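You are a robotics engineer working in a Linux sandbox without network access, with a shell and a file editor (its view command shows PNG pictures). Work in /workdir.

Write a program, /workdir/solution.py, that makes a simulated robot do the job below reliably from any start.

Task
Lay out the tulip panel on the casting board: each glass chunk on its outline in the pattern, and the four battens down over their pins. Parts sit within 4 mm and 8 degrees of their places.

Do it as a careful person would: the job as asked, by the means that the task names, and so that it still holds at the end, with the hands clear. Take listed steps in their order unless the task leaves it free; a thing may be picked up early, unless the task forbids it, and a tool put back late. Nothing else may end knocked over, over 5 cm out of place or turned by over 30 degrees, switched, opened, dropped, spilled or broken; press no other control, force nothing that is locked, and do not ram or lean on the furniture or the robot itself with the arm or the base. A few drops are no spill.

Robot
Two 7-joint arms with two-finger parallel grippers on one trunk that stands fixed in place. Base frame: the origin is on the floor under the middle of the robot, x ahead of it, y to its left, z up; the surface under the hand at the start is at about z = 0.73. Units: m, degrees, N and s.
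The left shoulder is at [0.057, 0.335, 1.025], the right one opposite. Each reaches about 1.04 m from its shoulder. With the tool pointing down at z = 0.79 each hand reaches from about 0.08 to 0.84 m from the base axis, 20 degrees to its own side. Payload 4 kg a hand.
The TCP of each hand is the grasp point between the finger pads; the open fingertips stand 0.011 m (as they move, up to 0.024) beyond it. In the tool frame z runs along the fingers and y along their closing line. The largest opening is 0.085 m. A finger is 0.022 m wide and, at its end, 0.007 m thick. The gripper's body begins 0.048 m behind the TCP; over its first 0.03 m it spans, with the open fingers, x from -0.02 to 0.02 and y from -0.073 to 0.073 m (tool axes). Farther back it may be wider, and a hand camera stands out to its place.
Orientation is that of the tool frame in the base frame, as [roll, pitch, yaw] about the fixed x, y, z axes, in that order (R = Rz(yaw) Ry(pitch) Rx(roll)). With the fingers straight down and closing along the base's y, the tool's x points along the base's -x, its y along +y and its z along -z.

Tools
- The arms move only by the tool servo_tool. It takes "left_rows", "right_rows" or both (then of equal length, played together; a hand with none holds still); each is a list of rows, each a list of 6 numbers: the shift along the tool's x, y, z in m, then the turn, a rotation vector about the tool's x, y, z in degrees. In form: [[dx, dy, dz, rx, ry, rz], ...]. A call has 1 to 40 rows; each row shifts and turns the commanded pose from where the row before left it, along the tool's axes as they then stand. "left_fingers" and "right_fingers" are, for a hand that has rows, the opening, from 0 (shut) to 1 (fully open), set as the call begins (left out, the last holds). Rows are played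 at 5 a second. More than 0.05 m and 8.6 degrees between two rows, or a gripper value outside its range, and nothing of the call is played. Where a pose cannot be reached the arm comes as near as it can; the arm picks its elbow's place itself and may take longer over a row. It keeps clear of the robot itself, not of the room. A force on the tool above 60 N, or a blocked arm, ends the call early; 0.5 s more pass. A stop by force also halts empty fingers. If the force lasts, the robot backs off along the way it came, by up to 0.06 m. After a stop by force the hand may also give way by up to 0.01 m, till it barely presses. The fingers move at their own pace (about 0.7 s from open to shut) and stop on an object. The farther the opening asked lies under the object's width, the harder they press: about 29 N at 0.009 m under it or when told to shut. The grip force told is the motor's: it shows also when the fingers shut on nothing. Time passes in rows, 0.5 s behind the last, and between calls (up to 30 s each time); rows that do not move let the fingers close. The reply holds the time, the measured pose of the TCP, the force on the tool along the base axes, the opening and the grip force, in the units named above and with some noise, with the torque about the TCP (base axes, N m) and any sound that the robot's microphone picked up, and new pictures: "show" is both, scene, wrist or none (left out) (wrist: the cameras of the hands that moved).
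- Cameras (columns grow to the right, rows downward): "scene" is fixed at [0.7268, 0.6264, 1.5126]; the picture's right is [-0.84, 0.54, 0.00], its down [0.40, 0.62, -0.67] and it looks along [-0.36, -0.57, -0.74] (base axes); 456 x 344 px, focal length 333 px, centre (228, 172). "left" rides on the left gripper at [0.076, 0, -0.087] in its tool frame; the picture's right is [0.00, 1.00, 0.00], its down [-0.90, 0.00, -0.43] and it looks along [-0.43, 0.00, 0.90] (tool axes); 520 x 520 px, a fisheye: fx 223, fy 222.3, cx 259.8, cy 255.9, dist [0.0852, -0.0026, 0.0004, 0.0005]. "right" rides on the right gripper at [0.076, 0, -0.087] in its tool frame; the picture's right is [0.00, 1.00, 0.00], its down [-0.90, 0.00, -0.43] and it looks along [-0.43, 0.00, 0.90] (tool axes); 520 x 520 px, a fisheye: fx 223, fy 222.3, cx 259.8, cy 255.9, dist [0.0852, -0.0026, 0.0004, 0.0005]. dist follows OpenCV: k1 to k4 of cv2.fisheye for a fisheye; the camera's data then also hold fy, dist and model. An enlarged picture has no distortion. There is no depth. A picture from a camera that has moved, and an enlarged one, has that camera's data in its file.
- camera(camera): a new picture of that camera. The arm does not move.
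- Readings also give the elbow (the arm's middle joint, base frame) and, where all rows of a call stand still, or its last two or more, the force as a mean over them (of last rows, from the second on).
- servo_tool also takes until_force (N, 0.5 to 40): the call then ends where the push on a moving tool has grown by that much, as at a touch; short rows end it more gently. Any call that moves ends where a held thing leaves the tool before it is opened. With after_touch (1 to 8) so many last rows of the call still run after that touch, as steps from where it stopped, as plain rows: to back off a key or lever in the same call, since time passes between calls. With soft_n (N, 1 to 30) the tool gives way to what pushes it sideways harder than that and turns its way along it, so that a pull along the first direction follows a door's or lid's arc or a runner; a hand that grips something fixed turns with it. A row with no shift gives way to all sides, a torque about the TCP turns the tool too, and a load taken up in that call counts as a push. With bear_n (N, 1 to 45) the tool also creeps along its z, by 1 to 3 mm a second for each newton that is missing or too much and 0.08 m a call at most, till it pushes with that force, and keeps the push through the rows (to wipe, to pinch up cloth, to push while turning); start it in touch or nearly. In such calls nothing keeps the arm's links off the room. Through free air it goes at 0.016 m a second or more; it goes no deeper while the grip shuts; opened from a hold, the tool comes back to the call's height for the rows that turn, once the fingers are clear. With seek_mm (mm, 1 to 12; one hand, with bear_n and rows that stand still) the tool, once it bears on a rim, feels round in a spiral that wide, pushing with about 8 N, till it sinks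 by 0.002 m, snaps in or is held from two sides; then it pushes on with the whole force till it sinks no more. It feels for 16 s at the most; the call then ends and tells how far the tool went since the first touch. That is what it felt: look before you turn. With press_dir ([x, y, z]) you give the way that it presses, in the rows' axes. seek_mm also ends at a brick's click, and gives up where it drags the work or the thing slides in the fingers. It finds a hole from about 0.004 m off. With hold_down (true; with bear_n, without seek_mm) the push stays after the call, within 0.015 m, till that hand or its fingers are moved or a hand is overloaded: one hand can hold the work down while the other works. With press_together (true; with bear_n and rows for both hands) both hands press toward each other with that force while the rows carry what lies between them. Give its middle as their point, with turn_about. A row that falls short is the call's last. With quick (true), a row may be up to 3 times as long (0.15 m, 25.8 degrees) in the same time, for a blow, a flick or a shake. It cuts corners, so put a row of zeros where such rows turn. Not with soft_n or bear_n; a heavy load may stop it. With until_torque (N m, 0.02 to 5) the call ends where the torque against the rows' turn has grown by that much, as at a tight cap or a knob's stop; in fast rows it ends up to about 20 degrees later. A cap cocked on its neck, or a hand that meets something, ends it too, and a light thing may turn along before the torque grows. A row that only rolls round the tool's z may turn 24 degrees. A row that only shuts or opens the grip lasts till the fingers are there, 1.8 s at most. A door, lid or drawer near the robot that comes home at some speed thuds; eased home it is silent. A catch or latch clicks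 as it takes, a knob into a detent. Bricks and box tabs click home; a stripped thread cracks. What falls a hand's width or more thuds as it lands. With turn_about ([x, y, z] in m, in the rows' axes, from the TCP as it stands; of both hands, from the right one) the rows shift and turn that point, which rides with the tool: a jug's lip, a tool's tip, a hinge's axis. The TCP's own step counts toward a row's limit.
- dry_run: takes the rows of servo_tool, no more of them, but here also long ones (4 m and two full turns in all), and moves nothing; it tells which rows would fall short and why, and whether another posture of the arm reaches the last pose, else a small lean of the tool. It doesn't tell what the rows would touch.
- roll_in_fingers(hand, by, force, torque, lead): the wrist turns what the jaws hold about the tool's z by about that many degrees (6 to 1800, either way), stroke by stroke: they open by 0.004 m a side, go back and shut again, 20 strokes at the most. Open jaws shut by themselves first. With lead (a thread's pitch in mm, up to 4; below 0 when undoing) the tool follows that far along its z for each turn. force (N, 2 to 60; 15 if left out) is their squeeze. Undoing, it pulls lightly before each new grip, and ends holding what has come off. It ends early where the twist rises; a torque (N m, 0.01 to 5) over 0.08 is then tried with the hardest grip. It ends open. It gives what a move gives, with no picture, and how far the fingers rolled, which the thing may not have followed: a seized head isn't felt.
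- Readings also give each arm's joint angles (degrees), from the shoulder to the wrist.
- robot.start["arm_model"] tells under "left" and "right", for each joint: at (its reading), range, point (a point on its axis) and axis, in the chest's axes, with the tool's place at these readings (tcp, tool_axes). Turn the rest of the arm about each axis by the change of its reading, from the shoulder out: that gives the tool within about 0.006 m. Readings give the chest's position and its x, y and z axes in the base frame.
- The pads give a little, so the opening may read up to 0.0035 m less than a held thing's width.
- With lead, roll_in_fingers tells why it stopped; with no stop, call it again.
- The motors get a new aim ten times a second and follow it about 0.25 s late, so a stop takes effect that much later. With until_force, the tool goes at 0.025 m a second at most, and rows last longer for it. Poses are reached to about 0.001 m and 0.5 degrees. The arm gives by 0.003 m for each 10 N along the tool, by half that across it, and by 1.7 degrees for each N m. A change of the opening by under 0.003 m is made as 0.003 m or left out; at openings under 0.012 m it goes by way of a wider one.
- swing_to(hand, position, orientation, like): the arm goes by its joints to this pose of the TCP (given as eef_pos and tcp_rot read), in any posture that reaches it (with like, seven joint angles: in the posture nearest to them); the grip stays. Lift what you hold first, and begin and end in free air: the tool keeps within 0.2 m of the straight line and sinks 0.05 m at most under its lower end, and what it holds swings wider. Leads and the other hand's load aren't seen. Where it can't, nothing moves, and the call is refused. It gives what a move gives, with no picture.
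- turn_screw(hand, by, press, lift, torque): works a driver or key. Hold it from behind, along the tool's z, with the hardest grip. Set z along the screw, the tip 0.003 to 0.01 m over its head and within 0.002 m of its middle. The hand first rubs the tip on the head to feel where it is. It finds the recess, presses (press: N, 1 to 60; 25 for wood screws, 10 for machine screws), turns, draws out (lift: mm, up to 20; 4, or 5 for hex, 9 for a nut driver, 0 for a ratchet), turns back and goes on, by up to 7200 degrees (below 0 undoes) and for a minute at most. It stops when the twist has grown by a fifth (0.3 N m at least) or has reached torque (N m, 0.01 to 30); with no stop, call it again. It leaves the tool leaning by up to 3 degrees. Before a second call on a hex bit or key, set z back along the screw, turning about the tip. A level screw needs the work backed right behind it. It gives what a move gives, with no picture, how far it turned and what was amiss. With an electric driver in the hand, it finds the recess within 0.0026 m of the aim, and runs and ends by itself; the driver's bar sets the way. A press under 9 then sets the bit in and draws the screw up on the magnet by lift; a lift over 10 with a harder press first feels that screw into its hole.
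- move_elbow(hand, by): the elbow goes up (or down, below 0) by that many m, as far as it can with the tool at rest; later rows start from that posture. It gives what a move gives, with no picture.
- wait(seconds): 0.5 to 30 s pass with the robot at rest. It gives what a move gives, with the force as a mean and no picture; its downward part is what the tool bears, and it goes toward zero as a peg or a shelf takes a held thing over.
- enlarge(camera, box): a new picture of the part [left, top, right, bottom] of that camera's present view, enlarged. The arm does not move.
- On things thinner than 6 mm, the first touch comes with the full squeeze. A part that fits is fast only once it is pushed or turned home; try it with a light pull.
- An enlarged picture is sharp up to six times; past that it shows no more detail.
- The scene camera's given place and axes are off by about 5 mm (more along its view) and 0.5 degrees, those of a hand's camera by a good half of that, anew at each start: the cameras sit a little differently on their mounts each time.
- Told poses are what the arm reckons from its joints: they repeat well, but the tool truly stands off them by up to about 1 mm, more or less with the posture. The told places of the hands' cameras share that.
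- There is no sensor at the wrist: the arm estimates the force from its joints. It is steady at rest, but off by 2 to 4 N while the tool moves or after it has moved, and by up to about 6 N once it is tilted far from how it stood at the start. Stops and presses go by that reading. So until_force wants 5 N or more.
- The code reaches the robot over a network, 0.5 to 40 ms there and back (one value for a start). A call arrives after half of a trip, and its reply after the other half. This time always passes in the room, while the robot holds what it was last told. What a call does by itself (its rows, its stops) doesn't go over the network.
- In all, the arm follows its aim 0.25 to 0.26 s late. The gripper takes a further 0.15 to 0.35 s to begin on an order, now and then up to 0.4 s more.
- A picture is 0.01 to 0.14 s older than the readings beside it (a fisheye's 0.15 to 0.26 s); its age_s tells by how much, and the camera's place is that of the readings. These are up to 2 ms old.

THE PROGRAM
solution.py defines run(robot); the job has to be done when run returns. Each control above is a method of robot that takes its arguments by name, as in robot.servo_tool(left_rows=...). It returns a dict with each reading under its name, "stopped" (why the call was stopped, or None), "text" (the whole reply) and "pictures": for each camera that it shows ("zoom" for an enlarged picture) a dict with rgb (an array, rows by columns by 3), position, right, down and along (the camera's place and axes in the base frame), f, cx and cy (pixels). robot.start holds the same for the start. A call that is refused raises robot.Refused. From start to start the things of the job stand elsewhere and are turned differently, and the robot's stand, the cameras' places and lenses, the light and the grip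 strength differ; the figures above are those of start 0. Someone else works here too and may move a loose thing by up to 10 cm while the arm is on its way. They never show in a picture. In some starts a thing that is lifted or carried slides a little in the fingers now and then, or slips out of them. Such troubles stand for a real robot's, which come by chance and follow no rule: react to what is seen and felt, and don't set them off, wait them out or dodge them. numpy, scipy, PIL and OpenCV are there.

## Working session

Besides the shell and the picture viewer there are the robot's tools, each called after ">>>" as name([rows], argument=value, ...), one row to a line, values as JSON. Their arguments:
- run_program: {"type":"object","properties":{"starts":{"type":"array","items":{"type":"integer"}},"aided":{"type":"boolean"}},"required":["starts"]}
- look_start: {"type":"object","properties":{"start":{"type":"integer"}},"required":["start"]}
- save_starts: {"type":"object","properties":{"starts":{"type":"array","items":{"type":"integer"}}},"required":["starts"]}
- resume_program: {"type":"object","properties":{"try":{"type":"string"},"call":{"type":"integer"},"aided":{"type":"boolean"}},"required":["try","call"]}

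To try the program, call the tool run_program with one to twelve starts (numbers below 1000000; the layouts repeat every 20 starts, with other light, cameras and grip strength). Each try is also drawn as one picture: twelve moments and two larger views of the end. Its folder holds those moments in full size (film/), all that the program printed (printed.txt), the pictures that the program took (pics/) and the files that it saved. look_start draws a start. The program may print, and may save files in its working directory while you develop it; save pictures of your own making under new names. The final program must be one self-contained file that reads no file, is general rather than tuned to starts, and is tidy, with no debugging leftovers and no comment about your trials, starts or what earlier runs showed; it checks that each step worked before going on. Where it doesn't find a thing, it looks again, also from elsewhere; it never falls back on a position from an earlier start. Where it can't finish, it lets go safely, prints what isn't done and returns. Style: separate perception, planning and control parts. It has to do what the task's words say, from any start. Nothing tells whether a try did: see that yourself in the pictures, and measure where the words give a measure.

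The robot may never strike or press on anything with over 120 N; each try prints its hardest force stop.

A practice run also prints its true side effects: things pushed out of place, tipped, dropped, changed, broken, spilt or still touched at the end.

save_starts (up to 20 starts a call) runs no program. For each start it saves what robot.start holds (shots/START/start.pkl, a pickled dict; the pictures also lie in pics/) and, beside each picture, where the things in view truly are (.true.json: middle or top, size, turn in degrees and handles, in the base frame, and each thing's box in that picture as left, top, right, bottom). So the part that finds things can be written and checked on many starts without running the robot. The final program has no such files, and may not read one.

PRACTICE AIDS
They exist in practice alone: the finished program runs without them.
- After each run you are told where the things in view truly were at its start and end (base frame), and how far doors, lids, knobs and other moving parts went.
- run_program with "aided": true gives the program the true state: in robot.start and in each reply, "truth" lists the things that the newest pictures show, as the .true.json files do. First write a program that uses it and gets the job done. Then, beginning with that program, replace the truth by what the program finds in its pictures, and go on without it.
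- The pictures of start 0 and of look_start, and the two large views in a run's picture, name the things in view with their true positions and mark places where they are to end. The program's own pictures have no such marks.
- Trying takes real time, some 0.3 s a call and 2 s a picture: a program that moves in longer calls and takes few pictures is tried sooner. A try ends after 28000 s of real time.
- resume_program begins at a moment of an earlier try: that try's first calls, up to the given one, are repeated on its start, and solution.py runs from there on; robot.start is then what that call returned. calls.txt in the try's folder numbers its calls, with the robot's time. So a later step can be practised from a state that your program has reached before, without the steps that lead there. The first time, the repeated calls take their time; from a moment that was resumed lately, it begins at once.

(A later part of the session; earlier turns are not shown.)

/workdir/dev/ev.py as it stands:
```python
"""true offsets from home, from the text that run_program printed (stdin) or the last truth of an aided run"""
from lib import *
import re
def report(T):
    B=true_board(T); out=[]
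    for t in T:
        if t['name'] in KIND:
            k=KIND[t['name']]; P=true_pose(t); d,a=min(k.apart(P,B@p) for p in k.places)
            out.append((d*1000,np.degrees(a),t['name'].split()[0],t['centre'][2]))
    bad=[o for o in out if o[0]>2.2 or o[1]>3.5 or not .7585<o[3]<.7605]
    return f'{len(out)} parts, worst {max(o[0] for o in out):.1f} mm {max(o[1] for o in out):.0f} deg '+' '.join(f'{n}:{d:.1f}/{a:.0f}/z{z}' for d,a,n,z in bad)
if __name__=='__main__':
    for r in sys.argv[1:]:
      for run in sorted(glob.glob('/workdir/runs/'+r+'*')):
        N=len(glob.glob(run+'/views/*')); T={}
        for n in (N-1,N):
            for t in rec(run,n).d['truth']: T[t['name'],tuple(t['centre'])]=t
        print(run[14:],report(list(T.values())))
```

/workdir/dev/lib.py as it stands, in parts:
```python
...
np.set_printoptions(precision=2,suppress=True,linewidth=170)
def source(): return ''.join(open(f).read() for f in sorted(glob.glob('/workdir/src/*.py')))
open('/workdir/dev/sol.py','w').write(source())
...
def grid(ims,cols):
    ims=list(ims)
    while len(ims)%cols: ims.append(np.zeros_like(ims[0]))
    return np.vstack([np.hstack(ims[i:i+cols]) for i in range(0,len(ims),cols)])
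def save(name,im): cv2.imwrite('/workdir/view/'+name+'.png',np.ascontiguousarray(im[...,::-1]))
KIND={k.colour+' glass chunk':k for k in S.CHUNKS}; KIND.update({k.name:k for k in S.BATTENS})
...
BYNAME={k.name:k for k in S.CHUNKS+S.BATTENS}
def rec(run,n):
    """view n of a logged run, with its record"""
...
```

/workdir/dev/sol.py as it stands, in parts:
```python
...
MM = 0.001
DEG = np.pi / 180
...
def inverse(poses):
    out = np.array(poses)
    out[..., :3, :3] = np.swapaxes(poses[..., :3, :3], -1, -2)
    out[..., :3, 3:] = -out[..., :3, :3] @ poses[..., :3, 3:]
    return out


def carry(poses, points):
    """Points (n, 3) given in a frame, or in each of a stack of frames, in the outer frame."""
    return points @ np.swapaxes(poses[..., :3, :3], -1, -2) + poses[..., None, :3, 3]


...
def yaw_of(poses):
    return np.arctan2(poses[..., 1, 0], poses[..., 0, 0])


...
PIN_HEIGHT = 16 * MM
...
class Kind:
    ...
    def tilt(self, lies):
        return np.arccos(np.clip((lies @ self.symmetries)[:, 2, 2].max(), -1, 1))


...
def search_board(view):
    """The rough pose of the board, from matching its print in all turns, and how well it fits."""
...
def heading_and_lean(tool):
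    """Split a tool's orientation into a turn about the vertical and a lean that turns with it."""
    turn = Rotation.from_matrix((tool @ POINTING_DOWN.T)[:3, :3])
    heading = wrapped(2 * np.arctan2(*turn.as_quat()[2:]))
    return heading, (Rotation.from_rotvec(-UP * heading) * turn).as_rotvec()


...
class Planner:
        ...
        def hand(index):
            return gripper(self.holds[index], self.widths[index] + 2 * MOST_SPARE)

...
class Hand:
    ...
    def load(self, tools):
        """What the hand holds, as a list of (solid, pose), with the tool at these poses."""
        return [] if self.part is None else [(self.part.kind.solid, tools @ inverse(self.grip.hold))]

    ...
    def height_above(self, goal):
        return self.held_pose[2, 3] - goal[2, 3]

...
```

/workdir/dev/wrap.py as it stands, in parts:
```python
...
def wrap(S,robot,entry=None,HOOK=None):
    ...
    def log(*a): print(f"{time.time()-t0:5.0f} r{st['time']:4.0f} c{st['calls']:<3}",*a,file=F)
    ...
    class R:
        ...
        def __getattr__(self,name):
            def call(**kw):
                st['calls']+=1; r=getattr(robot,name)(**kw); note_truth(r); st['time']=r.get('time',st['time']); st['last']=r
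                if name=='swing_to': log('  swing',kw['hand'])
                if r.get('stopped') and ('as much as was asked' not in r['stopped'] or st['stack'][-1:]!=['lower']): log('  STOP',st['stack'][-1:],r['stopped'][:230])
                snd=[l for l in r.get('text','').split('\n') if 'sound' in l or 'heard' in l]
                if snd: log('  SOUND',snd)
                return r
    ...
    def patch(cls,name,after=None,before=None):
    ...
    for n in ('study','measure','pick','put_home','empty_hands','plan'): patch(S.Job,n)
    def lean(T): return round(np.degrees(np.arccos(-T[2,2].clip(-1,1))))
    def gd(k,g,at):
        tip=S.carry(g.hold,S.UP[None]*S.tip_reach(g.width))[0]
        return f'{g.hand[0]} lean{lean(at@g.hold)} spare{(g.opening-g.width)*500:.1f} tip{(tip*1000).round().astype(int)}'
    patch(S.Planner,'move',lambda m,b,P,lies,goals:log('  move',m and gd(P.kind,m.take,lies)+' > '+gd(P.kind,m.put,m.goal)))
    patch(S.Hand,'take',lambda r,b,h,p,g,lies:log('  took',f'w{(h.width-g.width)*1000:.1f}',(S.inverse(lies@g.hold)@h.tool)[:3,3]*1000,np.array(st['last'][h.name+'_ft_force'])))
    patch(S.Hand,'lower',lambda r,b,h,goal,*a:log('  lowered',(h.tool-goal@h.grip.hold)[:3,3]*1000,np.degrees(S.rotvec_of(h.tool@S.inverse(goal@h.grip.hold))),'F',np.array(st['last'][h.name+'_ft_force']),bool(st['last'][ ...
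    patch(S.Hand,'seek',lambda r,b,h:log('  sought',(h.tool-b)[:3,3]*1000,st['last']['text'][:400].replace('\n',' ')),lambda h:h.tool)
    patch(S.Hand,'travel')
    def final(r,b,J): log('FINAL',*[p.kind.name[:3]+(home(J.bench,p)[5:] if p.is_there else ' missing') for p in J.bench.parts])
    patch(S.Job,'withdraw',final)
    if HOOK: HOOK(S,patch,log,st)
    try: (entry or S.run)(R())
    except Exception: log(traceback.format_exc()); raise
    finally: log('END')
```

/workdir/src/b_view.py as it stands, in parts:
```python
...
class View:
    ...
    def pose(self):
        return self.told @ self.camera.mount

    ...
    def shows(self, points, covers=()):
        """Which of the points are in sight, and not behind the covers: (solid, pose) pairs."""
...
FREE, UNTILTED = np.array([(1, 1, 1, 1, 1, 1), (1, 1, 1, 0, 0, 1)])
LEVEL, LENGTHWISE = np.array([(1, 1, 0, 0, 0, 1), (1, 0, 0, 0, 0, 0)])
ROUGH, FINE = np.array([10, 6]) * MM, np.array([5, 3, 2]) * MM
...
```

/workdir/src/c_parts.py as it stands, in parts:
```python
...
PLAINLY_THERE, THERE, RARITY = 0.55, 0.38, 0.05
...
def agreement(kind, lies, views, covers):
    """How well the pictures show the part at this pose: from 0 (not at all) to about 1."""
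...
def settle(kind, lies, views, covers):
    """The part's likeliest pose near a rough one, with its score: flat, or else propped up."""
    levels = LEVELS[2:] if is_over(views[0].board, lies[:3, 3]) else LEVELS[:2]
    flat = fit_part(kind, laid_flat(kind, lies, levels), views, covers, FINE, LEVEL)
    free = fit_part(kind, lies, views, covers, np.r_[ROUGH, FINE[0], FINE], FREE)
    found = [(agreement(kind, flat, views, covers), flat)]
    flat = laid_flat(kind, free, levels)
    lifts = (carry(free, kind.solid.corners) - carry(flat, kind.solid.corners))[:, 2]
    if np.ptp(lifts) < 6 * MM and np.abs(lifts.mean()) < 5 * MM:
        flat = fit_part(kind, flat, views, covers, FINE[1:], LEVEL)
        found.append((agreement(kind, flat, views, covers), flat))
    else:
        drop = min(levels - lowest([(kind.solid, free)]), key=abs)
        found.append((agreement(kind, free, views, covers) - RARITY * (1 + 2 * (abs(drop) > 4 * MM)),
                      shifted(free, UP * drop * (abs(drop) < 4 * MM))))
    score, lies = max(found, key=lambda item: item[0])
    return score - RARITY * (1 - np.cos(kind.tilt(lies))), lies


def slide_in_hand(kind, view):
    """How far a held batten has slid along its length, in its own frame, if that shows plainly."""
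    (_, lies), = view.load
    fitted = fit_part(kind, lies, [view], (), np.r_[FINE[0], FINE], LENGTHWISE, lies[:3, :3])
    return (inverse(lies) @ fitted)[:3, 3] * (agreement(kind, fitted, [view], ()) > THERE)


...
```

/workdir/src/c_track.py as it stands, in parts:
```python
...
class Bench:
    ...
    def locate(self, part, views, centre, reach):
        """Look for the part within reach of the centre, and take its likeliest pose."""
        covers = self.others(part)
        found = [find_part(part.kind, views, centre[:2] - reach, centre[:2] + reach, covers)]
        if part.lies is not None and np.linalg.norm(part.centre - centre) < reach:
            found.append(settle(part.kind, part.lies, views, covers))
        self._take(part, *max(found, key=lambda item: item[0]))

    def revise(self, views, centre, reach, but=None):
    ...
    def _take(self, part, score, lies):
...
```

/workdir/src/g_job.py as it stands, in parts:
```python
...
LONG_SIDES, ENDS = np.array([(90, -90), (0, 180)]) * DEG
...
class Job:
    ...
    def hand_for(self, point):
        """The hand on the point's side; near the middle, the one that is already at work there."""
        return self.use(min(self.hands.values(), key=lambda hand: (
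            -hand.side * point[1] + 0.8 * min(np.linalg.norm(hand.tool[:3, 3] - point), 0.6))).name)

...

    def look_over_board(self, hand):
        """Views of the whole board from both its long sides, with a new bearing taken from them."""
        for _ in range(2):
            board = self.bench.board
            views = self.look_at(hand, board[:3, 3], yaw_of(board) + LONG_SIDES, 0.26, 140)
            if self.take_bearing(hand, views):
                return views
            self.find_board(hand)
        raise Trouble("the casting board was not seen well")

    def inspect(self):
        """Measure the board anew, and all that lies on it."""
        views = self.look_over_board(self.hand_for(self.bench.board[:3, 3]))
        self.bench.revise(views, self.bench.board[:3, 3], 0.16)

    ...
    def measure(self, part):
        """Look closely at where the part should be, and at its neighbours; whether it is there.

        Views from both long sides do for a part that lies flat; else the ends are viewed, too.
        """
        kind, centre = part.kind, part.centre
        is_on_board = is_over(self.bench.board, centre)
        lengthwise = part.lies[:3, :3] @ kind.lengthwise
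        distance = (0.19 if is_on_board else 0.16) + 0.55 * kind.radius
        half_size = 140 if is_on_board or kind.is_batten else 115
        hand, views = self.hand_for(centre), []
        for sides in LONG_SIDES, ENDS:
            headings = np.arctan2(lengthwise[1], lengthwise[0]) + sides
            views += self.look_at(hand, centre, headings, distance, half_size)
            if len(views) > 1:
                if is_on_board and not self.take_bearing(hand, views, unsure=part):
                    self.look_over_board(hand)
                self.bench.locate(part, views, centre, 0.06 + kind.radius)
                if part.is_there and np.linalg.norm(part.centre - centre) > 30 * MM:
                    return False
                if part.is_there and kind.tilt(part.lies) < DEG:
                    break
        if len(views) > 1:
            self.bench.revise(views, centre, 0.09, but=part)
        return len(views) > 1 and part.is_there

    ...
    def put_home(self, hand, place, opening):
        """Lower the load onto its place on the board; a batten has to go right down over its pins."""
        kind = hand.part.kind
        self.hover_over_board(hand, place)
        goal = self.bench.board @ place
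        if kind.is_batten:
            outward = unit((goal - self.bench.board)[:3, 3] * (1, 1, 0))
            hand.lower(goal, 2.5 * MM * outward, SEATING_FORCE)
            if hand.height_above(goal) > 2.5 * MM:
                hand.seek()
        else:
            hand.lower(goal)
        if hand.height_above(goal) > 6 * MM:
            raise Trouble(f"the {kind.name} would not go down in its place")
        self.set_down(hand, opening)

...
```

View /workdir/view/a.png

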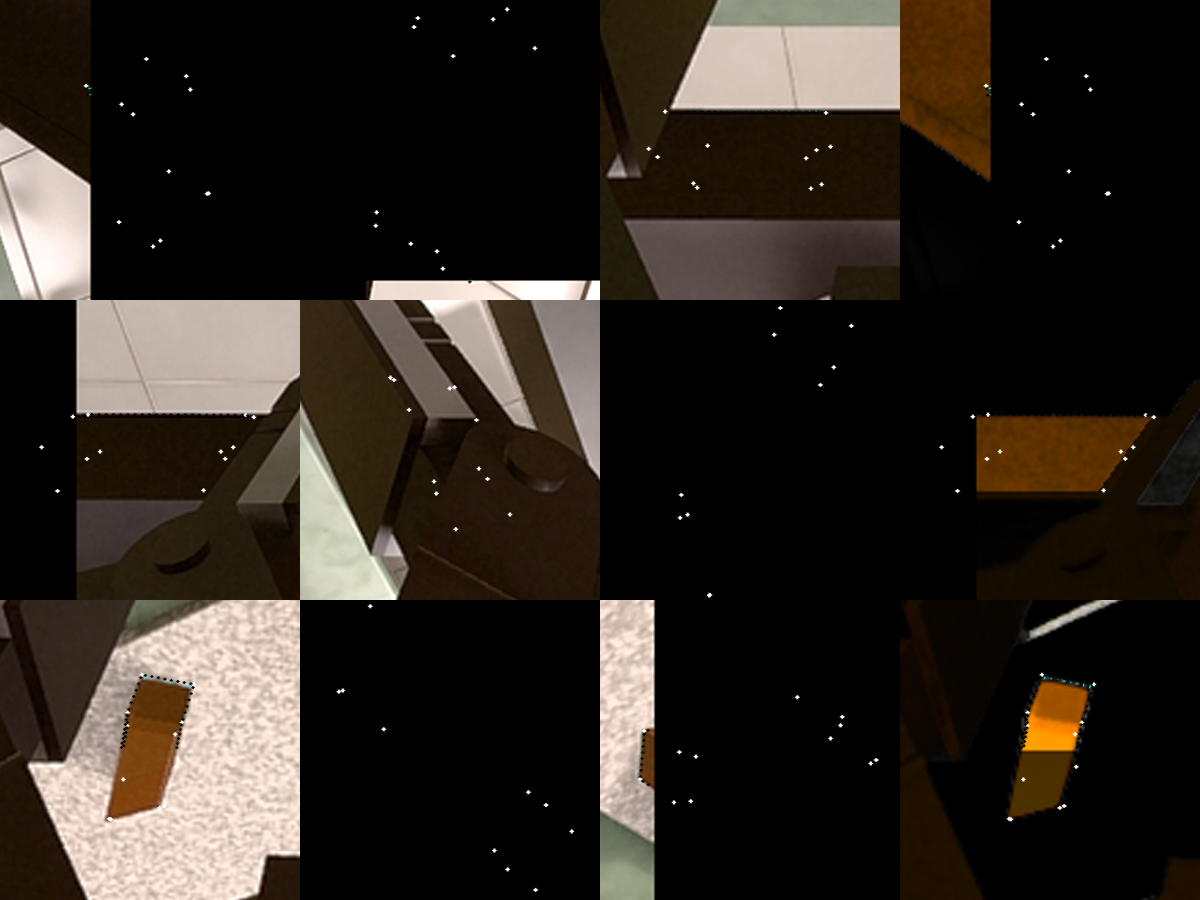

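```bash
cd /workdir; for r in runs/015_* runs/009_*; do echo $r $(stat -c '%w' $r/views $r 2>/dev/null | head -1 | cut -c12-19) $(stat -c '%y' $r/film.png | cut -c12-19); done; head -30 runs/016_start23/calls.txt | cut -c1-150 | tail -8; python - <<'E'
import pickle,numpy as np
st=pickle.load(open('/workdir/shots/3/start.pkl','rb')); print(st['arm_model']['left']['range'])
E
python - <<'E'
def sub(f,a,b):
    f='/workdir/src/'+f
    s=open(f).read(); assert s.count(a)==1,(f,a,s.count(a)); open(f,'w').write(s.replace(a,b))
sub('c_parts.py','''    return score - RARITY * (1 - np.cos(kind.tilt(lies))), lies''','''    in_sight = sum(view.shows(carry(lies, kind.marks[0])).mean() for view in views)
    return score * min(in_sight, 1) - RARITY * (1 - np.cos(kind.tilt(lies))), lies''')
sub('c_parts.py','''np.r_[FINE[0], FINE], LENGTHWISE, lies[:3, :3])
    return (inverse(lies) @ fitted)[:3, 3] * (agreement(kind, fitted, [view], ()) > THERE)''','''np.r_[FINE[0], FINE], SLIDING, lies[:3, :3])
    return (inverse(lies) @ fitted)[:3, 3] * (agreement(kind, fitted, [view], ()) > THERE, 0, 0)''')
sub('b_view.py','LEVEL, LENGTHWISE = np.array([(1, 1, 0, 0, 0, 1), (1, 0, 0, 0, 0, 0)])','LEVEL, SLIDING = np.array([(1, 1, 0, 0, 0, 1), (1, 0, 1, 0, 0, 0)])')
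sub('c_track.py','''        """Look for the part within reach of the centre, and take its likeliest pose."""''','''        """Look for the part within reach of the centre, and take its likeliest pose; gives its score."""''')
sub('c_track.py','''        self._take(part, *max(found, key=lambda item: item[0]))
''','''        score, lies = max(found, key=lambda item: item[0])
        self._take(part, score, lies)
        return score
''')
sub('g_job.py','''                self.bench.locate(part, views, centre, 0.06 + kind.radius)
''','''                score = self.bench.locate(part, views, centre, 0.06 + kind.radius)
''')
sub('g_job.py','if part.is_there and kind.tilt(part.lies) < DEG:','if score > PLAINLY_THERE and kind.tilt(part.lies) < DEG:')
sub('g_job.py','Views from both long sides do for a part that lies flat;','Views from both long sides do for a part that plainly lies flat;')
sub('g_job.py','''    def look_over_board(self, hand):
        """Views of the whole board from both its long sides, with a new bearing taken from them."""''','''    def look_over_board(self, hand, sides=LONG_SIDES):
        """Views of the whole board from these sides, with a new bearing taken from them."""''')
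sub('g_job.py','yaw_of(board) + LONG_SIDES, 0.26, 140)','yaw_of(board) + sides, 0.26, 140)')
sub('g_job.py','views = self.look_over_board(self.hand_for(self.bench.board[:3, 3]))','views = self.look_over_board(self.hand_for(self.bench.board[:3, 3]), np.r_[LONG_SIDES, ENDS])')
sub('g_job.py','''            if hand.height_above(goal) > 2.5 * MM:
''','''            if hand.height_above(goal) > PIN_HEIGHT / 2:
''')
sub('g_job.py','if hand.height_above(goal) > 6 * MM:','if hand.height_above(goal) > PIN_HEIGHT / 2:')
s=open('/workdir/dev/wrap.py').read()
s=s.replace("                if name=='swing_to': log('  swing',kw['hand'])\n","")
s=s.replace("    patch(S.Hand,'travel')\n","""    patch(S.Hand,'travel')
    def sw(h,goal):
        log('  swing',h.name[0],'LOAD' if h.part else '',st['stack'][-2:-1],np.degrees(h.joints).round().astype(int),'to',(goal[:3,3]*1000).round().astype(int),round(np.degrees(S.heading_and_lean(goal)[0])),'from',(h.tool[:3,3]*1000).round().astype(int),round(np.degrees(h.heading)))
    patch(S.Hand,'_swing_towards',None,sw)
""")
s=s.replace("st['last']['text'][:400].replace('\\n',' ')","st['last']['text'][-200:].replace('\\n',' ')")
open('/workdir/dev/wrap.py','w').write(s)
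E
dev/mk.sh; grep -n "swing" runs/016_start23/calls.txt | head
```

```text
runs/015_start43 08:21:44 00:00:00
runs/015_start45 08:21:47 00:00:00
runs/015_start48 08:21:44 00:00:00
runs/015_start50 08:21:46 00:00:00
runs/015_start53 08:22:31 00:00:00
runs/015_start55 08:22:35 00:00:00
runs/009_start22 06:19:38 00:00:00
runs/009_start24 06:20:09 00:00:00
runs/009_start25 06:20:07 00:00:00
runs/009_start30 06:20:06 00:00:00
runs/009_start31 06:19:39 00:00:00
runs/009_start33 06:19:37 00:00:00
runs/009_start35 06:19:38 00:00:00
runs/009_start37 06:20:07 00:00:00
23 69.8 s enlarge
24 73.1 s servo_tool
25 73.1 s enlarge
26 76.2 s servo_tool
27 76.2 s enlarge
28 83.2 s servo_tool
29 83.2 s enlarge
30 87.2 s servo_tool
[[-175.0, 175.0], [-126.0, 126.0], [-175.0, 175.0], [2.0, 145.0], [-175.0, 175.0], [-117.0, 117.0], [-175.0, 175.0]]
71:71 231.4 s swing_to
105:105 335.6 s swing_to
152:152 474.7 s swing_to
165:165 512.8 s swing_to
248:248 731.3 s swing_to
304:304 868.5 s swing_to
```

>>> run_program(starts=[65,28,70,75], aided=true)

```text
start 65: the program ran to its end; ended at 941 s after 335 calls; force stops 0; side effects: none; picture: runs/017_start65/film.png
truly, at the start (base frame, m): casting board middle [0.425, -0.089, 0.747], turned -172.0 degrees; long batten middle [0.433, -0.27, 0.752], turned -180.0 degrees; long batten middle [0.433, -0.37, 0.752], turned -180.0 degrees; short batten middle [0.433, -0.32, 0.752], turned -180.0 degrees; short batten middle [0.506, -0.458, 0.749], turned 16.0 degrees; red glass chunk middle [0.33, 0.264, 0.751], turned -61.0 degrees; pink glass chunk middle [0.548, 0.371, 0.751], turned -109.0 degrees; orange glass chunk middle [0.399, 0.089, 0.741], turned -92.0 degrees; cream glass chunk middle [0.36, 0.204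, 0.751], turned -81.0 degrees; green glass chunk middle [0.388, 0.336, 0.751], turned 178.0 degrees; teal glass chunk middle [0.51, 0.229, 0.751], turned -28.0 degrees; yellow glass chunk middle [0.433, 0.245, 0.751], turned -78.0 degrees; blue glass chunk middle [0.538, 0.149, 0.751], turned -99.0 degrees; brown glass chunk middle [0.433, 0.149, 0.751], turned -174.0 degrees; purple glass chunk middle [0.303, 0.399, 0.744], turned 174.0 degrees; felt board middle [0.433, 0.245, 0.735], turned -90.0 degrees
truly, at the end (base frame, m): casting board middle [0.425, -0.089, 0.747], turned -172.0 degrees; long batten middle [0.438, -0.185, 0.76], turned -172.0 degrees; long batten middle [0.413, 0.007, 0.76], turned -172.0 degrees; short batten middle [0.305, -0.106, 0.76], turned 98.0 degrees; short batten middle [0.546, -0.073, 0.76], turned 98.0 degrees; red glass chunk middle [0.43, -0.134, 0.759], turned -173.0 degrees; pink glass chunk middle [0.474, -0.128, 0.759], turned -172.0 degrees; orange glass chunk middle [0.388, -0.14, 0.759], turned -172.0 degrees; cream glass chunk middle [0.42, -0.049, 0.759], turned -172.0 degrees; green glass chunk middle [0.483, -0.058, 0.759], turned -172.0 degrees; teal glass chunk middle [0.364, -0.079, 0.759], turned -172.0 degrees; yellow glass chunk middle [0.346, -0.16, 0.759], turned -83.0 degrees; blue glass chunk middle [0.518, -0.123, 0.759], turned -172.0 degrees; brown glass chunk middle [0.48, -0.015, 0.759], turned -172.0 degrees; purple glass chunk middle [0.353, -0.033, 0.759], turned -172.0 degrees; batten board middle [0.433, -0.345, 0.735], turned -90.0 degrees
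The panel is laid out.

start 28: the program ran to its end; ended at 975 s after 360 calls; force stops 0; side effects: none; picture: runs/017_start28/film.png
truly, at the start (base frame, m): casting board middle [0.521, -0.079, 0.747], turned 11.0 degrees; long batten middle [0.521, -0.271, 0.752], turned 178.0 degrees; long batten middle [0.517, -0.371, 0.752], turned 178.0 degrees; short batten middle [0.519, -0.321, 0.752], turned 178.0 degrees; short batten middle [0.509, -0.471, 0.74], turned 176.0 degrees; red glass chunk middle [0.412, 0.277, 0.751], turned 58.0 degrees; pink glass chunk middle [0.666, 0.35, 0.751], turned 46.0 degrees; orange glass chunk middle [0.437, 0.124, 0.751], turned 86.0 degrees; cream glass chunk middle [0.429, 0.206, 0.751], turned -94.0 degrees; green glass chunk middle [0.524, 0.369, 0.751], turned -110.0 degrees; teal glass chunk middle [0.637, 0.249, 0.751], turned -32.0 degrees; yellow glass chunk middle [0.502, 0.213, 0.751], turned 173.0 degrees; blue glass chunk middle [0.642, 0.152, 0.751], turned -96.0 degrees; brown glass chunk middle [0.567, 0.125, 0.751], turned 61.0 degrees; purple glass chunk middle [0.373, 0.381, 0.746], turned 1.0 degrees; batten board middle [0.518, -0.346, 0.735], turned -92.0 degrees
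truly, at the end (base frame, m): casting board middle [0.521, -0.08, 0.747], turned 11.0 degrees; long batten middle [0.54, -0.174, 0.76], turned -169.0 degrees; long batten middle [0.502, 0.015, 0.76], turned -169.0 degrees; short batten middle [0.64, -0.055, 0.76], turned 101.0 degrees; short batten middle [0.401, -0.104, 0.76], turned 101.0 degrees; red glass chunk middle [0.513, -0.034, 0.759], turned 12.0 degrees; pink glass chunk middle [0.47, -0.043, 0.759], turned 9.0 degrees; orange glass chunk middle [0.554, -0.027, 0.759], turned 11.0 degrees; cream glass chunk middle [0.528, -0.119, 0.759], turned 11.0 degrees; green glass chunk middle [0.466, -0.115, 0.759], turned 11.0 degrees; teal glass chunk middle [0.582, -0.085, 0.759], turned 11.0 degrees; yellow glass chunk middle [0.596, -0.004, 0.759], turned -168.0 degrees; blue glass chunk middle [0.427, -0.052, 0.759], turned 11.0 degrees; brown glass chunk middle [0.47, -0.157, 0.759], turned 11.0 degrees; purple glass chunk middle [0.596, -0.129, 0.759], turned 11.0 degrees; batten board middle [0.518, -0.346, 0.735], turned -92.0 degrees
Trouble: the blue chunk slipped out of the fingers.
The panel is laid out.

start 70: the program ran to its end; ended at 1039 s after 361 calls; force stops 0; side effects: none; picture: runs/017_start70/film.png
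truly, at the start (base frame, m): casting board middle [0.447, -0.169, 0.747], turned 12.0 degrees; long batten middle [0.447, -0.374, 0.752], turned 177.0 degrees; long batten middle [0.471, -0.483, 0.752], turned -179.0 degrees; short batten middle [0.444, -0.424, 0.752], turned 177.0 degrees; short batten middle [0.501, -0.567, 0.749], turned -166.0 degrees; red glass chunk middle [0.315, 0.175, 0.751], turned 83.0 degrees; pink glass chunk middle [0.587, 0.279, 0.746], turned -34.0 degrees; orange glass chunk middle [0.317, 0.046, 0.751], turned -79.0 degrees; cream glass chunk middle [0.316, 0.11, 0.751], turned -96.0 degrees; green glass chunk middle [0.483, 0.288, 0.749], turned 156.0 degrees; teal glass chunk middle [0.525, 0.146, 0.751], turned -34.0 degrees; yellow glass chunk middle [0.439, 0.145, 0.751], turned -146.0 degrees; blue glass chunk middle [0.527, 0.049, 0.751], turned -98.0 degrees; brown glass chunk middle [0.422, 0.047, 0.751], turned -173.0 degrees; purple glass chunk middle [0.287, 0.291, 0.747], turned -69.0 degrees; felt board middle [0.42, 0.144, 0.735], turned -89.0 degrees
truly, at the end (base frame, m): casting board middle [0.448, -0.169, 0.747], turned 12.0 degrees; long batten middle [0.426, -0.074, 0.76], turned -168.0 degrees; long batten middle [0.469, -0.264, 0.76], turned -167.0 degrees; short batten middle [0.567, -0.142, 0.76], turned 102.0 degrees; short batten middle [0.328, -0.196, 0.76], turned -78.0 degrees; red glass chunk middle [0.438, -0.125, 0.759], turned 13.0 degrees; pink glass chunk middle [0.395, -0.134, 0.759], turned 12.0 degrees; orange glass chunk middle [0.481, -0.115, 0.759], turned 12.0 degrees; cream glass chunk middle [0.457, -0.207, 0.759], turned 12.0 degrees; green glass chunk middle [0.393, -0.208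, 0.759], turned 12.0 degrees; teal glass chunk middle [0.509, -0.174, 0.759], turned 12.0 degrees; yellow glass chunk middle [0.521, -0.091, 0.759], turned -168.0 degrees; blue glass chunk middle [0.353, -0.144, 0.759], turned 12.0 degrees; brown glass chunk middle [0.399, -0.248, 0.759], turned 12.0 degrees; purple glass chunk middle [0.524, -0.216, 0.759], turned 13.0 degrees; batten board middle [0.443, -0.449, 0.735], turned -93.0 degrees
Trouble: the right hand did not get hold of the long batten.
The panel is laid out.

start 75: the program ran to its end; ended at 59 s after 18 calls; force stops 0; side effects: none; picture: runs/017_start75/film.png
truly, at the start (base frame, m): casting board middle [0.476, -0.096, 0.747], turned 174.0 degrees; long batten middle [0.483, -0.27, 0.752], turned -180.0 degrees; long batten middle [0.483, -0.37, 0.752], turned -180.0 degrees; short batten middle [0.483, -0.32, 0.752], turned -180.0 degrees; short batten middle [0.504, -0.453, 0.75], turned -8.0 degrees; red glass chunk middle [0.378, 0.278, 0.751], turned 82.0 degrees; pink glass chunk middle [0.608, 0.385, 0.748], turned -132.0 degrees; orange glass chunk middle [0.378, 0.149, 0.751], turned -80.0 degrees; cream glass chunk middle [0.378, 0.213, 0.751], turned -97.0 degrees; green glass chunk middle [0.483, 0.342, 0.751], turned -158.0 degrees; teal glass chunk middle [0.587, 0.284, 0.751], turned 110.0 degrees; yellow glass chunk middle [0.491, 0.207, 0.751], turned -148.0 degrees; blue glass chunk middle [0.588, 0.149, 0.751], turned -99.0 degrees; brown glass chunk middle [0.472, 0.078, 0.741], turned 162.0 degrees; purple glass chunk middle [0.378, 0.342, 0.751], turned 5.0 degrees; felt board middle [0.483, 0.245, 0.735], turned -90.0 degrees
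truly, at the end (base frame, m): casting board middle [0.476, -0.096, 0.747], turned 174.0 degrees; long batten middle [0.483, -0.27, 0.752], turned -180.0 degrees; long batten middle [0.483, -0.37, 0.752], turned -180.0 degrees; short batten middle [0.483, -0.32, 0.752], turned -180.0 degrees; short batten middle [0.504, -0.453, 0.75], turned -8.0 degrees; red glass chunk middle [0.378, 0.278, 0.751], turned 82.0 degrees; pink glass chunk middle [0.608, 0.385, 0.748], turned -132.0 degrees; orange glass chunk middle [0.378, 0.149, 0.751], turned -80.0 degrees; cream glass chunk middle [0.378, 0.213, 0.751], turned -97.0 degrees; green glass chunk middle [0.483, 0.342, 0.751], turned -158.0 degrees; teal glass chunk middle [0.587, 0.284, 0.751], turned 110.0 degrees; yellow glass chunk middle [0.491, 0.207, 0.751], turned -148.0 degrees; blue glass chunk middle [0.588, 0.149, 0.751], turned -99.0 degrees; brown glass chunk middle [0.472, 0.078, 0.741], turned 162.0 degrees; purple glass chunk middle [0.378, 0.342, 0.751], turned 5.0 degrees; batten board middle [0.483, -0.345, 0.735], turned -90.0 degrees
Trouble: the casting board was not found.
Not done: long batten, long batten, short batten, short batten, blue chunk, pink chunk, orange chunk, red chunk, yellow chunk, cream chunk, green chunk, teal chunk, brown chunk, purple chunk.
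```

```bash
cd /workdir; sort -k2 -n /tmp/mem.log | tail -1; awk '{s+=$3}END{print s/NR}' /tmp/mem.log; dev/odd.sh 017_start65 017_start28 017_start70; cat runs/017_start75/log.txt; grep -h swing runs/017*/log.txt | cut -c7-; cd dev; python ev.py 017_start65 017_start28 017_start70
```

```text
10:14:50 786 1.09
0.453553
== 017_start65
r 76 c30 find purple chunk v12,13,14 0.49 at[297 400 743] t90/90 err[-0.3 0.2 0.5] y1  
r 310 c108 revise cream chunk v39,40 0.37 at[365 205 751] t0/0 err[ 1. -0.3 0. ] y-0 MISSING  <yellow chunk>
r 310 c108 find cream chunk v39,40 0.37 at[365 205 751] t0/0 err[ 1. -0.3 0. ] y-0 MISSING  
r 351 c122 SEEK cream chunk 1 
r 368 c127 LAY cream chunk 2 
r 622 c221 hand_over <purple chunk>
r 677 c238 find purple chunk v77,78 0.76 at[346 -33 759] t0/0 err[-0.4 0.3 0. ] y0 home 2.3 0.5 moved [1. 1.5 0.1] 
r 741 c264 revise yellow chunk v87,88 0.43 at[ 344 -160 759] t0/0 err[-2. 0.4 0. ] y1 home 1.4 0.8  <short batten>
r 741 c264 revise purple chunk v87,88 0.64 at[346 -32 754] t10/0 err[-1. 0.5 -4.2] y-3 home 5.8 10.1 moved [-0.2 1.2 -5.1] 
r 741 c264 LAY purple chunk 2 
r 757 c268 find purple chunk v89,90 0.78 at[346 -33 759] t0/0 err[-0.4 0.2 0. ] y-0 home 2.1 0.4 moved [ 0.4 -0.9 5.1] 
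r 895 c319 slide v108 [ 1.4 -0. 0. ] 0.42 <long batten>
r 941 c335 FINAL lon 0.8 0.0 lon 0.5 0.1 sho 0.4 0.1 sho 0.3 0.1 blu 0.9 0.2 pin 0.8 0.2 ora 0.6 0.4 red 1.1 0.3 yel 0.8 0.3 cre 0.9 0.2 gre 1.0 0.0 tea 0.8 0.7 bro 0.7 0.1 pur 2.0 0.4 
swings 4 real  1211
== 017_start28
r 84 c33 find purple chunk v12,13,14 0.51 at[377 384 742] t24/23 err[-2.1 3.4 -3.7] y6  
r 138 c42 STOP ['travel'] stopped in row 4 (left hand): the held thing left the tool; the commanded pose is now the measured one <blue chunk>
r 138 c42 TROUBLE travel the blue chunk slipped out of the fingers 
r 154 c48 LAY blue chunk 2 
r 492 c174 revise blue chunk v61,62 0.33 at[426 -46 759] t0/0 err[0.2 1.6 0. ] y0 MISSING  <green chunk>
r 492 c174 find blue chunk v61,62 0.33 at[426 -46 759] t0/0 err[0.2 1.5 0. ] y0 MISSING  
r 492 c174 SEEK blue chunk 3 
r 607 c216 lowered [0.9 0.6 1.9] [ 0.1 -0.2 0.1] F [-0.5 0.3 2. ] True <brown chunk>
r 742 c271 hand_over <short batten>
r 755 c274 swing l ['hand_over'] [ 20 38 -24 92 -44 31 -2] to [ 459 -170 954] -180 from [ 462 -171 956] -180 
r 894 c326 lowered [-0.2 0.3 1.9] [ 0.4 -0.4 -0. ] F [-3.1 -3. 12.9] False <long batten>
r 936 c344 lowered [ 0.6 -0.1 15.8] [ 0. -0.2 -0.1] F [-0.3 0.5 0.8] True 
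r 940 c345 STOP ['seek'] stopped in row 1 (right hand): it sank and bears again, or is held from two sides; the commanded pose is now the measured one 
r 940 c345 sought [ -2.7 -0.9 -16.2] 0, 1.0249] chest axes: [[1.0, 0.0, 0.0], [0.0, 1.0, 0.0], [0.0, 0.0, 1.0]] stopped in row 1 (right hand): it sank 
r 975 c360 FINAL lon 0.7 0.1 lon 0.4 0.1 sho 0.4 0.3 sho 0.3 0.1 blu 1.1 0.4 pin 2.0 2.0 ora 0.9 0.2 red 1.6 0.2 yel 1.2 0.1 cre 0.3 0.4 gre 1.1 0.9 tea 0.5 0.6 bro 1.5 0.2 pur 1.0 0.4 
swings 5 real  1268
== 017_start70
r 90 c31 find cream chunk v12,13,14 0.44 at[320 111 751] t0/0 err[0.4 1.1 0. ] y-0  
r 279 c85 board NOT unmoved v32 <orange chunk>
r 525 c177 find green chunk v61,62 0.71 at[ 397 -204 759] t0/0 err[-0.2 -0.1 -0. ] y0 home 2.1 0.1  <green chunk>
r 525 c177 revise blue chunk v61,62 0.52 at[ 351 -140 763] t6/0 err[ 0.1 -0.1 3.9] y2 home 3.7 6.8 moved [-0.5 0.3 3.5] 
r 525 c177 LAY blue chunk 2 
r 785 c267 slide v94 [ 1.2 0. -0. ] 0.95 <short batten>
r 803 c274 revise yellow chunk v95,96 0.50 at[522 -92 759] t0/0 err[ 0.9 -0.8 0. ] y4 home 0.8 3.4 moved [ 1. -0.2 0. ] 
r 803 c274 revise purple chunk v95,96 0.65 at[ 532 -217 755] t6/0 err[ 1.7 -1.1 -3.6] y-1 home 4.2 5.8 moved [ 1. -0.7 -4.1] 
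r 803 c274 LAY purple chunk 2 
r 909 c310 TROUBLE take the right hand did not get hold of the long batten <long batten>
r 919 c316 revise long batten v110,111,112 -0.00 at[ 448 -372 752] t0/0 err[ 1.6 71.8 0. ] y-1 MISSING  
r 919 c316 LAY long batten 2 
r1013 c352 revise brown chunk v123,124 0.53 at[ 396 -250 759] t0/0 err[ 0.2 -0.8 0. ] y0 home 0.8 0.4 moved [1.3 1.3 0. ] 
r1032 c360 revise yellow chunk v125,126,127,128 0.61 at[520 -91 759] t0/0 err[-1.4 -0.2 0. ] y1 home 1.0 0.6 moved [-1.6 -0.2 0. ] 
r1039 c361 FINAL lon 0.6 0.1 lon 0.2 0.3 sho 0.5 0.1 sho 0.9 0.1 blu 1.9 0.7 pin 0.2 0.3 ora 0.8 0.8 red 0.9 0.4 yel 1.0 0.6 cre 1.6 0.3 gre 2.2 0.0 tea 0.4 0.2 bro 0.9 0.1 pur 1.3 0.6 
swings 0 real  1342
    7 r   0 c0     swing l  [] [138 -50  84  96  50  91 123] to [ 380  520 1030] -180 from [ 473  268 1000] 0
   82 r  50 c17    TROUBLE find_board the casting board was not found
   89 r  59 c18  FINAL lon missing lon missing sho missing sho missing blu missing pin missing ora missing red missing yel missing cre missing gre missing tea missing bro missing pur missing
   89 r  59 c18  END
r  57 c17    swing l  ['calibrate'] [ 28  49 -34  72  27  67  72] to [468 -71 878] 45 from [467 -71 874] 45
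r 586 c206   swing r  ['pick'] [ 37  64 -16  40  14  78  13] to [565 121 842] -120 from [570 120 841] -120
r 671 c243   swing l  ['measure'] [ 50  52  21  62 -21  55  49] to [ 599 -112  867] -79 from [ 585 -128  866] 101
r 706 c256   swing l  ['measure'] [-26  10   6  98  -1  72  32] to [ 380  520 1030] -180 from [ 378  519 1032] -180
r 755 c274   swing l  ['hand_over'] [ 20  38 -24  92 -44  31  -2] to [ 459 -170  954] -180 from [ 462 -171  956] -180
r 429 c149   swing l  ['pick'] [ 45  36  66 128 -48  46 -13] to [383 333 841] -23 from [384 335 832] -114
r 578 c203   swing l  ['measure'] [-11  27   8 125  -4  43 -64] to [316 409 821] -95 from [313 408 823] -95
r 582 c207   swing l  ['measure'] [ -3  28  19 125 -11  43 -55] to [296 396 824] 85 from [317 409 822] -95
r 594 c211   swing l  ['measure'] [-20  18  -6 140   5  22 105] to [293 400 824] -5 from [296 396 824] 85
r   0 c0     swing l  [] [138 -50  84  96  50  91 123] to [ 380  520 1030] -180 from [ 473  268 1000] 0
017_start65 14 parts, worst 2.5 mm 1 deg purple:2.5/0/z0.759
017_start28 14 parts, worst 2.0 mm 2 deg 
017_start70 14 parts, worst 2.7 mm 1 deg green:2.7/0/z0.759
```

```bash
cd /workdir/dev; cat > t4.py <<'E'
from lib import *
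run='017_start75'
V=[rec(run,n) for n in range(1,8)]
ims=[cv2.resize(v.rgb,(370,370)) for v in V]
for v in V:
    B,sc=S.search_board(v); print(v.board[:3,3],np.degrees(S.yaw_of(v.board)),B[:3,3],np.degrees(S.yaw_of(B)),sc)
save('a',grid(ims,4))
E
python t4.py; ls ../runs/017_start75/pics | head
```

```text
[ 0.47 -0.12  0.75] 175.0 [ 0.47 -0.1   0.75] 175.0 0.92215735
[ 0.47 -0.12  0.75] 175.0 [ 0.48 -0.09  0.75] 175.0 0.9134923
[ 0.47 -0.12  0.75] 175.0 [ 0.48 -0.1   0.75] 175.0 0.940606
[ 0.47 -0.12  0.75] 175.0 [ 0.48 -0.1   0.75] 175.0 0.9262494
[ 0.47 -0.12  0.75] 175.0 [ 0.48 -0.09  0.75] 175.0 0.97257644
[ 0.47 -0.12  0.75] 175.0 [ 0.48 -0.1   0.75] 175.0 0.964031
[ 0.47 -0.12  0.75] 175.0 [ 0.47 -0.1   0.75] 175.0 0.9685903
000_left.json
000_left.png
000_right.json
000_right.png
000_scene.json
000_scene.png
007_zoom.json
007_zoom.png
010_zoom.json
010_zoom.png
```

View /workdir/view/a.png

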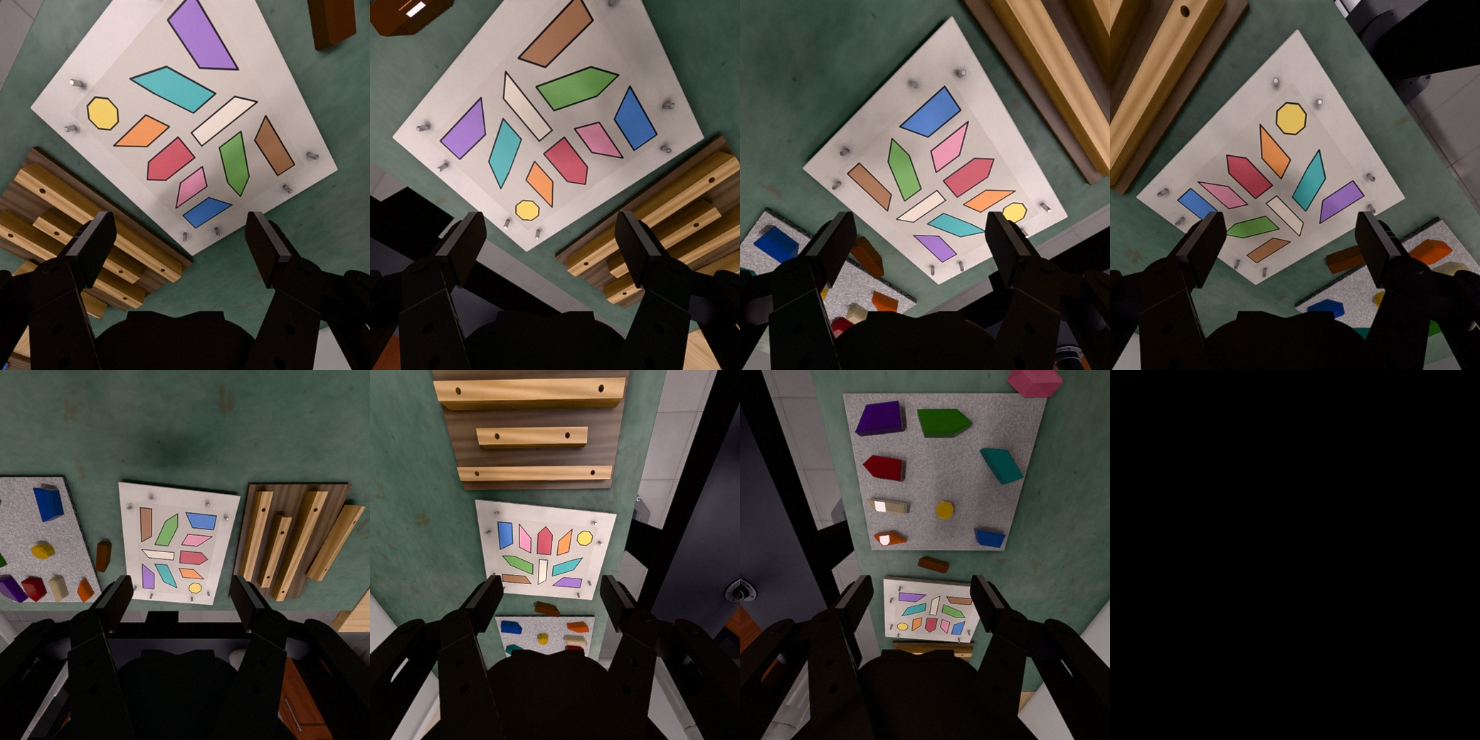

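```bash
cd /workdir; sed -n '/r 8[6-9]/,$p' runs/017_start28/log.txt | cut -c7-140 | sed 's/  */ /g' | grep -v sought| head -24; grep -B6 -A1 "r 525 c177   find green" runs/017_start70/log.txt | cut -c7-140| sed 's/  */ /g'; grep -h "calibrated" runs/017*/log.txt | cut -c17-; cd dev; cat > t4.py <<'E'
from lib import *
for run in ('017_start28','017_start65','017_start70'):
  for n in range(15,len(glob.glob(f'/workdir/runs/{run}/views/*'))):
    v=rec(run,n)
    if not v.load or v.d['stack'][-1]!='put_home': continue
    k=BYNAME[v.d['load'][0]]; P=v.load[0][1]
    ts=[t for t in v.d['truth'] if KIND.get(t['name']) is k]
    if not ts: continue
    t=min(ts,key=lambda t:np.linalg.norm(P[:3,3]-t['centre'])); o=k.solid.outline; mid=S.carry(P,np.array([[*(o.min(0)+o.max(0))/2,0]]))[0]
    e=((t['centre']-mid)@v.d['tool'][:3,:3]*1000).round(1)
    if abs(e).max()>1.1 or t['tilt']>0: print(run[-2:],n,k.name[:5],v.d['hand'][0],e,t['tilt'],end=' | ')
E
python t4.py
```

```text
r 871 c318 find long batten v107,108 0.93 at[ 517 -371 752] t0/0 err[-0. 0.4 0. ] y0 
r 871 c318 move r lean0 spare7.0 tip[27 0 -4] > r lean0 spare3.8 tip[27 0 -4]
r 884 c322 took w0.2 [-0.6 0.5 -0.8] [-0.9 0.5 0.3]
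r 888 c325 slide v110 [ 0.3 0. -0. ] 0.95
r 894 c326 lowered [-0.2 0.3 1.9] [ 0.4 -0.4 -0. ] F [-3.1 -3. 12.9] False
r 906 c332 board r v111,112 [521.3 -78.5 748. ] y11.46 err[0.3 0.5]
r 906 c332 find long batten v111,112 1.06 at[503 16 760] t0/0 err[0.8 0.8 0. ] y1 home 1.1 0.3 moved [ 0.8 -1.2 -2.1]
r 906 c332 LAY long batten 1
r 916 c336 find long batten v113,114 0.95 at[ 521 -270 752] t0/0 err[-0.3 0.6 0. ] y0 
r 916 c336 move r lean0 spare7.0 tip[-13 0 -4] > r lean0 spare1.2 tip[-13 0 -4]
r 928 c340 took w0.2 [ 0.4 -0.7 0.6] [-0.3 0.4 0.2]
r 931 c343 slide v116 [ 0.9 0. -0. ] 0.60
r 936 c344 lowered [ 0.6 -0.1 15.8] [ 0. -0.2 -0.1] F [-0.3 0.5 0.8] True
r 940 c345 STOP ['seek'] stopped in row 1 (right hand): it sank and bears again, or is held from two sides; the commanded pose is no
r 951 c351 board r v117,118 [520.5 -79.7 748. ] y11.66 err[-0.5 0.3]
r 951 c351 find long batten v117,118 1.06 at[ 540 -174 760] t0/0 err[-0.2 -0.2 0. ] y1 home 0.6 0.0 moved [1.8 1.5 0.4]
r 951 c351 inspect
r 951 c351 look_over_board [ 1.6 -1.6 0. 3.1]
r 965 c359 board r v119,120,121,122 [520.5 -78.8 748. ] y11.47 err[-0.5 1.2]
r 975 c360 FINAL lon 0.7 0.1 lon 0.4 0.1 sho 0.4 0.3 sho 0.3 0.1 blu 1.1 0.4 pin 2.0 2.0 ora 0.9 0.2 red 1.6 0.2 yel 1.2 0.1 cre 0.3 0
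r 975 c360 END
r 468 c158 find green chunk v55,56 0.71 at[478 288 749] t12/12 err[ 1.2 0.9 -0.4] y-0 
r 479 c162 find green chunk v55,56,57,58 0.66 at[478 288 748] t11/12 err[ 0.9 0.7 -0.9] y-0 
r 479 c162 move l lean11 spare7.0 tip[ 0 0 -5] > l lean0 spare4.0 tip[ 0 0 -5]
r 496 c166 took w0.0 [ 0.3 -0.1 0.4] [-0.5 0.4 1.4]
r 508 c170 lowered [ 0.4 -0.9 0.2] [-0.2 -0.2 0.1] F [-0.8 2.2 7.7] False
r 525 c177 board r v61,62 [ 447.5 -169.3 748. ] y12.45 err[ 0.5 -0.3]
r 525 c177 find green chunk v61,62 0.71 at[ 397 -204 759] t0/0 err[-0.2 -0.1 -0. ] y0 home 2.1 0.1 
r 525 c177 revise blue chunk v61,62 0.52 at[ 351 -140 763] t6/0 err[ 0.1 -0.1 3.9] y2 home 3.7 6.8 moved [-0.5 0.3 3.5]
 calibrated right res1.8 [-0.7 -1.1  0.6] [-0.01, -0.1, 0.02] [520.9 -80.2 748.1] y11.51 err[-0.1 -1.2]
 calibrated left res1.5 [1.3 1.1 0.4] [0.03, -0.03, 0.21] [521.1 -80.  748. ] y11.28 err[ 0.1 -1. ]
 calibrated right res2.5 [ 1.  -0.8  3.4] [0.07, -0.24, -0.01] [424.6 -89.4 748.2] y-172.52 err[-0.4 -0.4]
 calibrated left res1.4 [-2.1 -3.2 -1. ] [-0.2, -0.35, -0.11] [425.3 -88.6 748. ] y-172.36 err[0.3 0.4]
 calibrated right res2.1 [-2.2  0.1 -4.8] [-0.32, -0.04, -0.03] [ 447.6 -169.5  747.8] y12.60 err[ 0.6 -0.5]
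 calibrated left res2.0 [-2.1 -0.3 -0.5] [-0.56, -0.01, 0.23] [ 447.8 -169.2  748. ] y12.35 err[ 0.8 -0.2]
28 48 yello l [-1.3  0.2 -0.5] 0 | 28 76 brown r [-0.3 -0.2  1.7] 0 | 28 84 purpl l [-0.4  0.6  0. ] 1 | 28 96 short l [ 0.8 -0.2  0.9] 1 | 28 110 long  r [0.7 0.5 3.7] 3 | 65 18 blue  l [0.2 0.3 0.1] 1 | 65 24 pink  l [-0.6 -0.8  0.4] 1 | 65 68 brown l [ 0.4 -1.4  0.3] 0 | 65 76 purpl r [-1.2  0.3 -0.1] 0 | 65 96 short r [ 0.4  0.2 -0.4] 1 | 70 18 blue  r [ 1.2 -0.1 -0.2] 0 | 70 26 pink  l [-1.   0.1  0.8] 1 | 70 46 yello l [ 0.9 -0.4 -0.4] 1 | 70 60 green l [ 0.1 -0.1 -0.2] 2 | 70 84 purpl r [ 0.2 -0.6  0. ] 1 | 70 94 short r [-0.6  0.4  0.1] 1 | 70 104 short r [ 0.7 -0.5 -0. ] 1 | 
```

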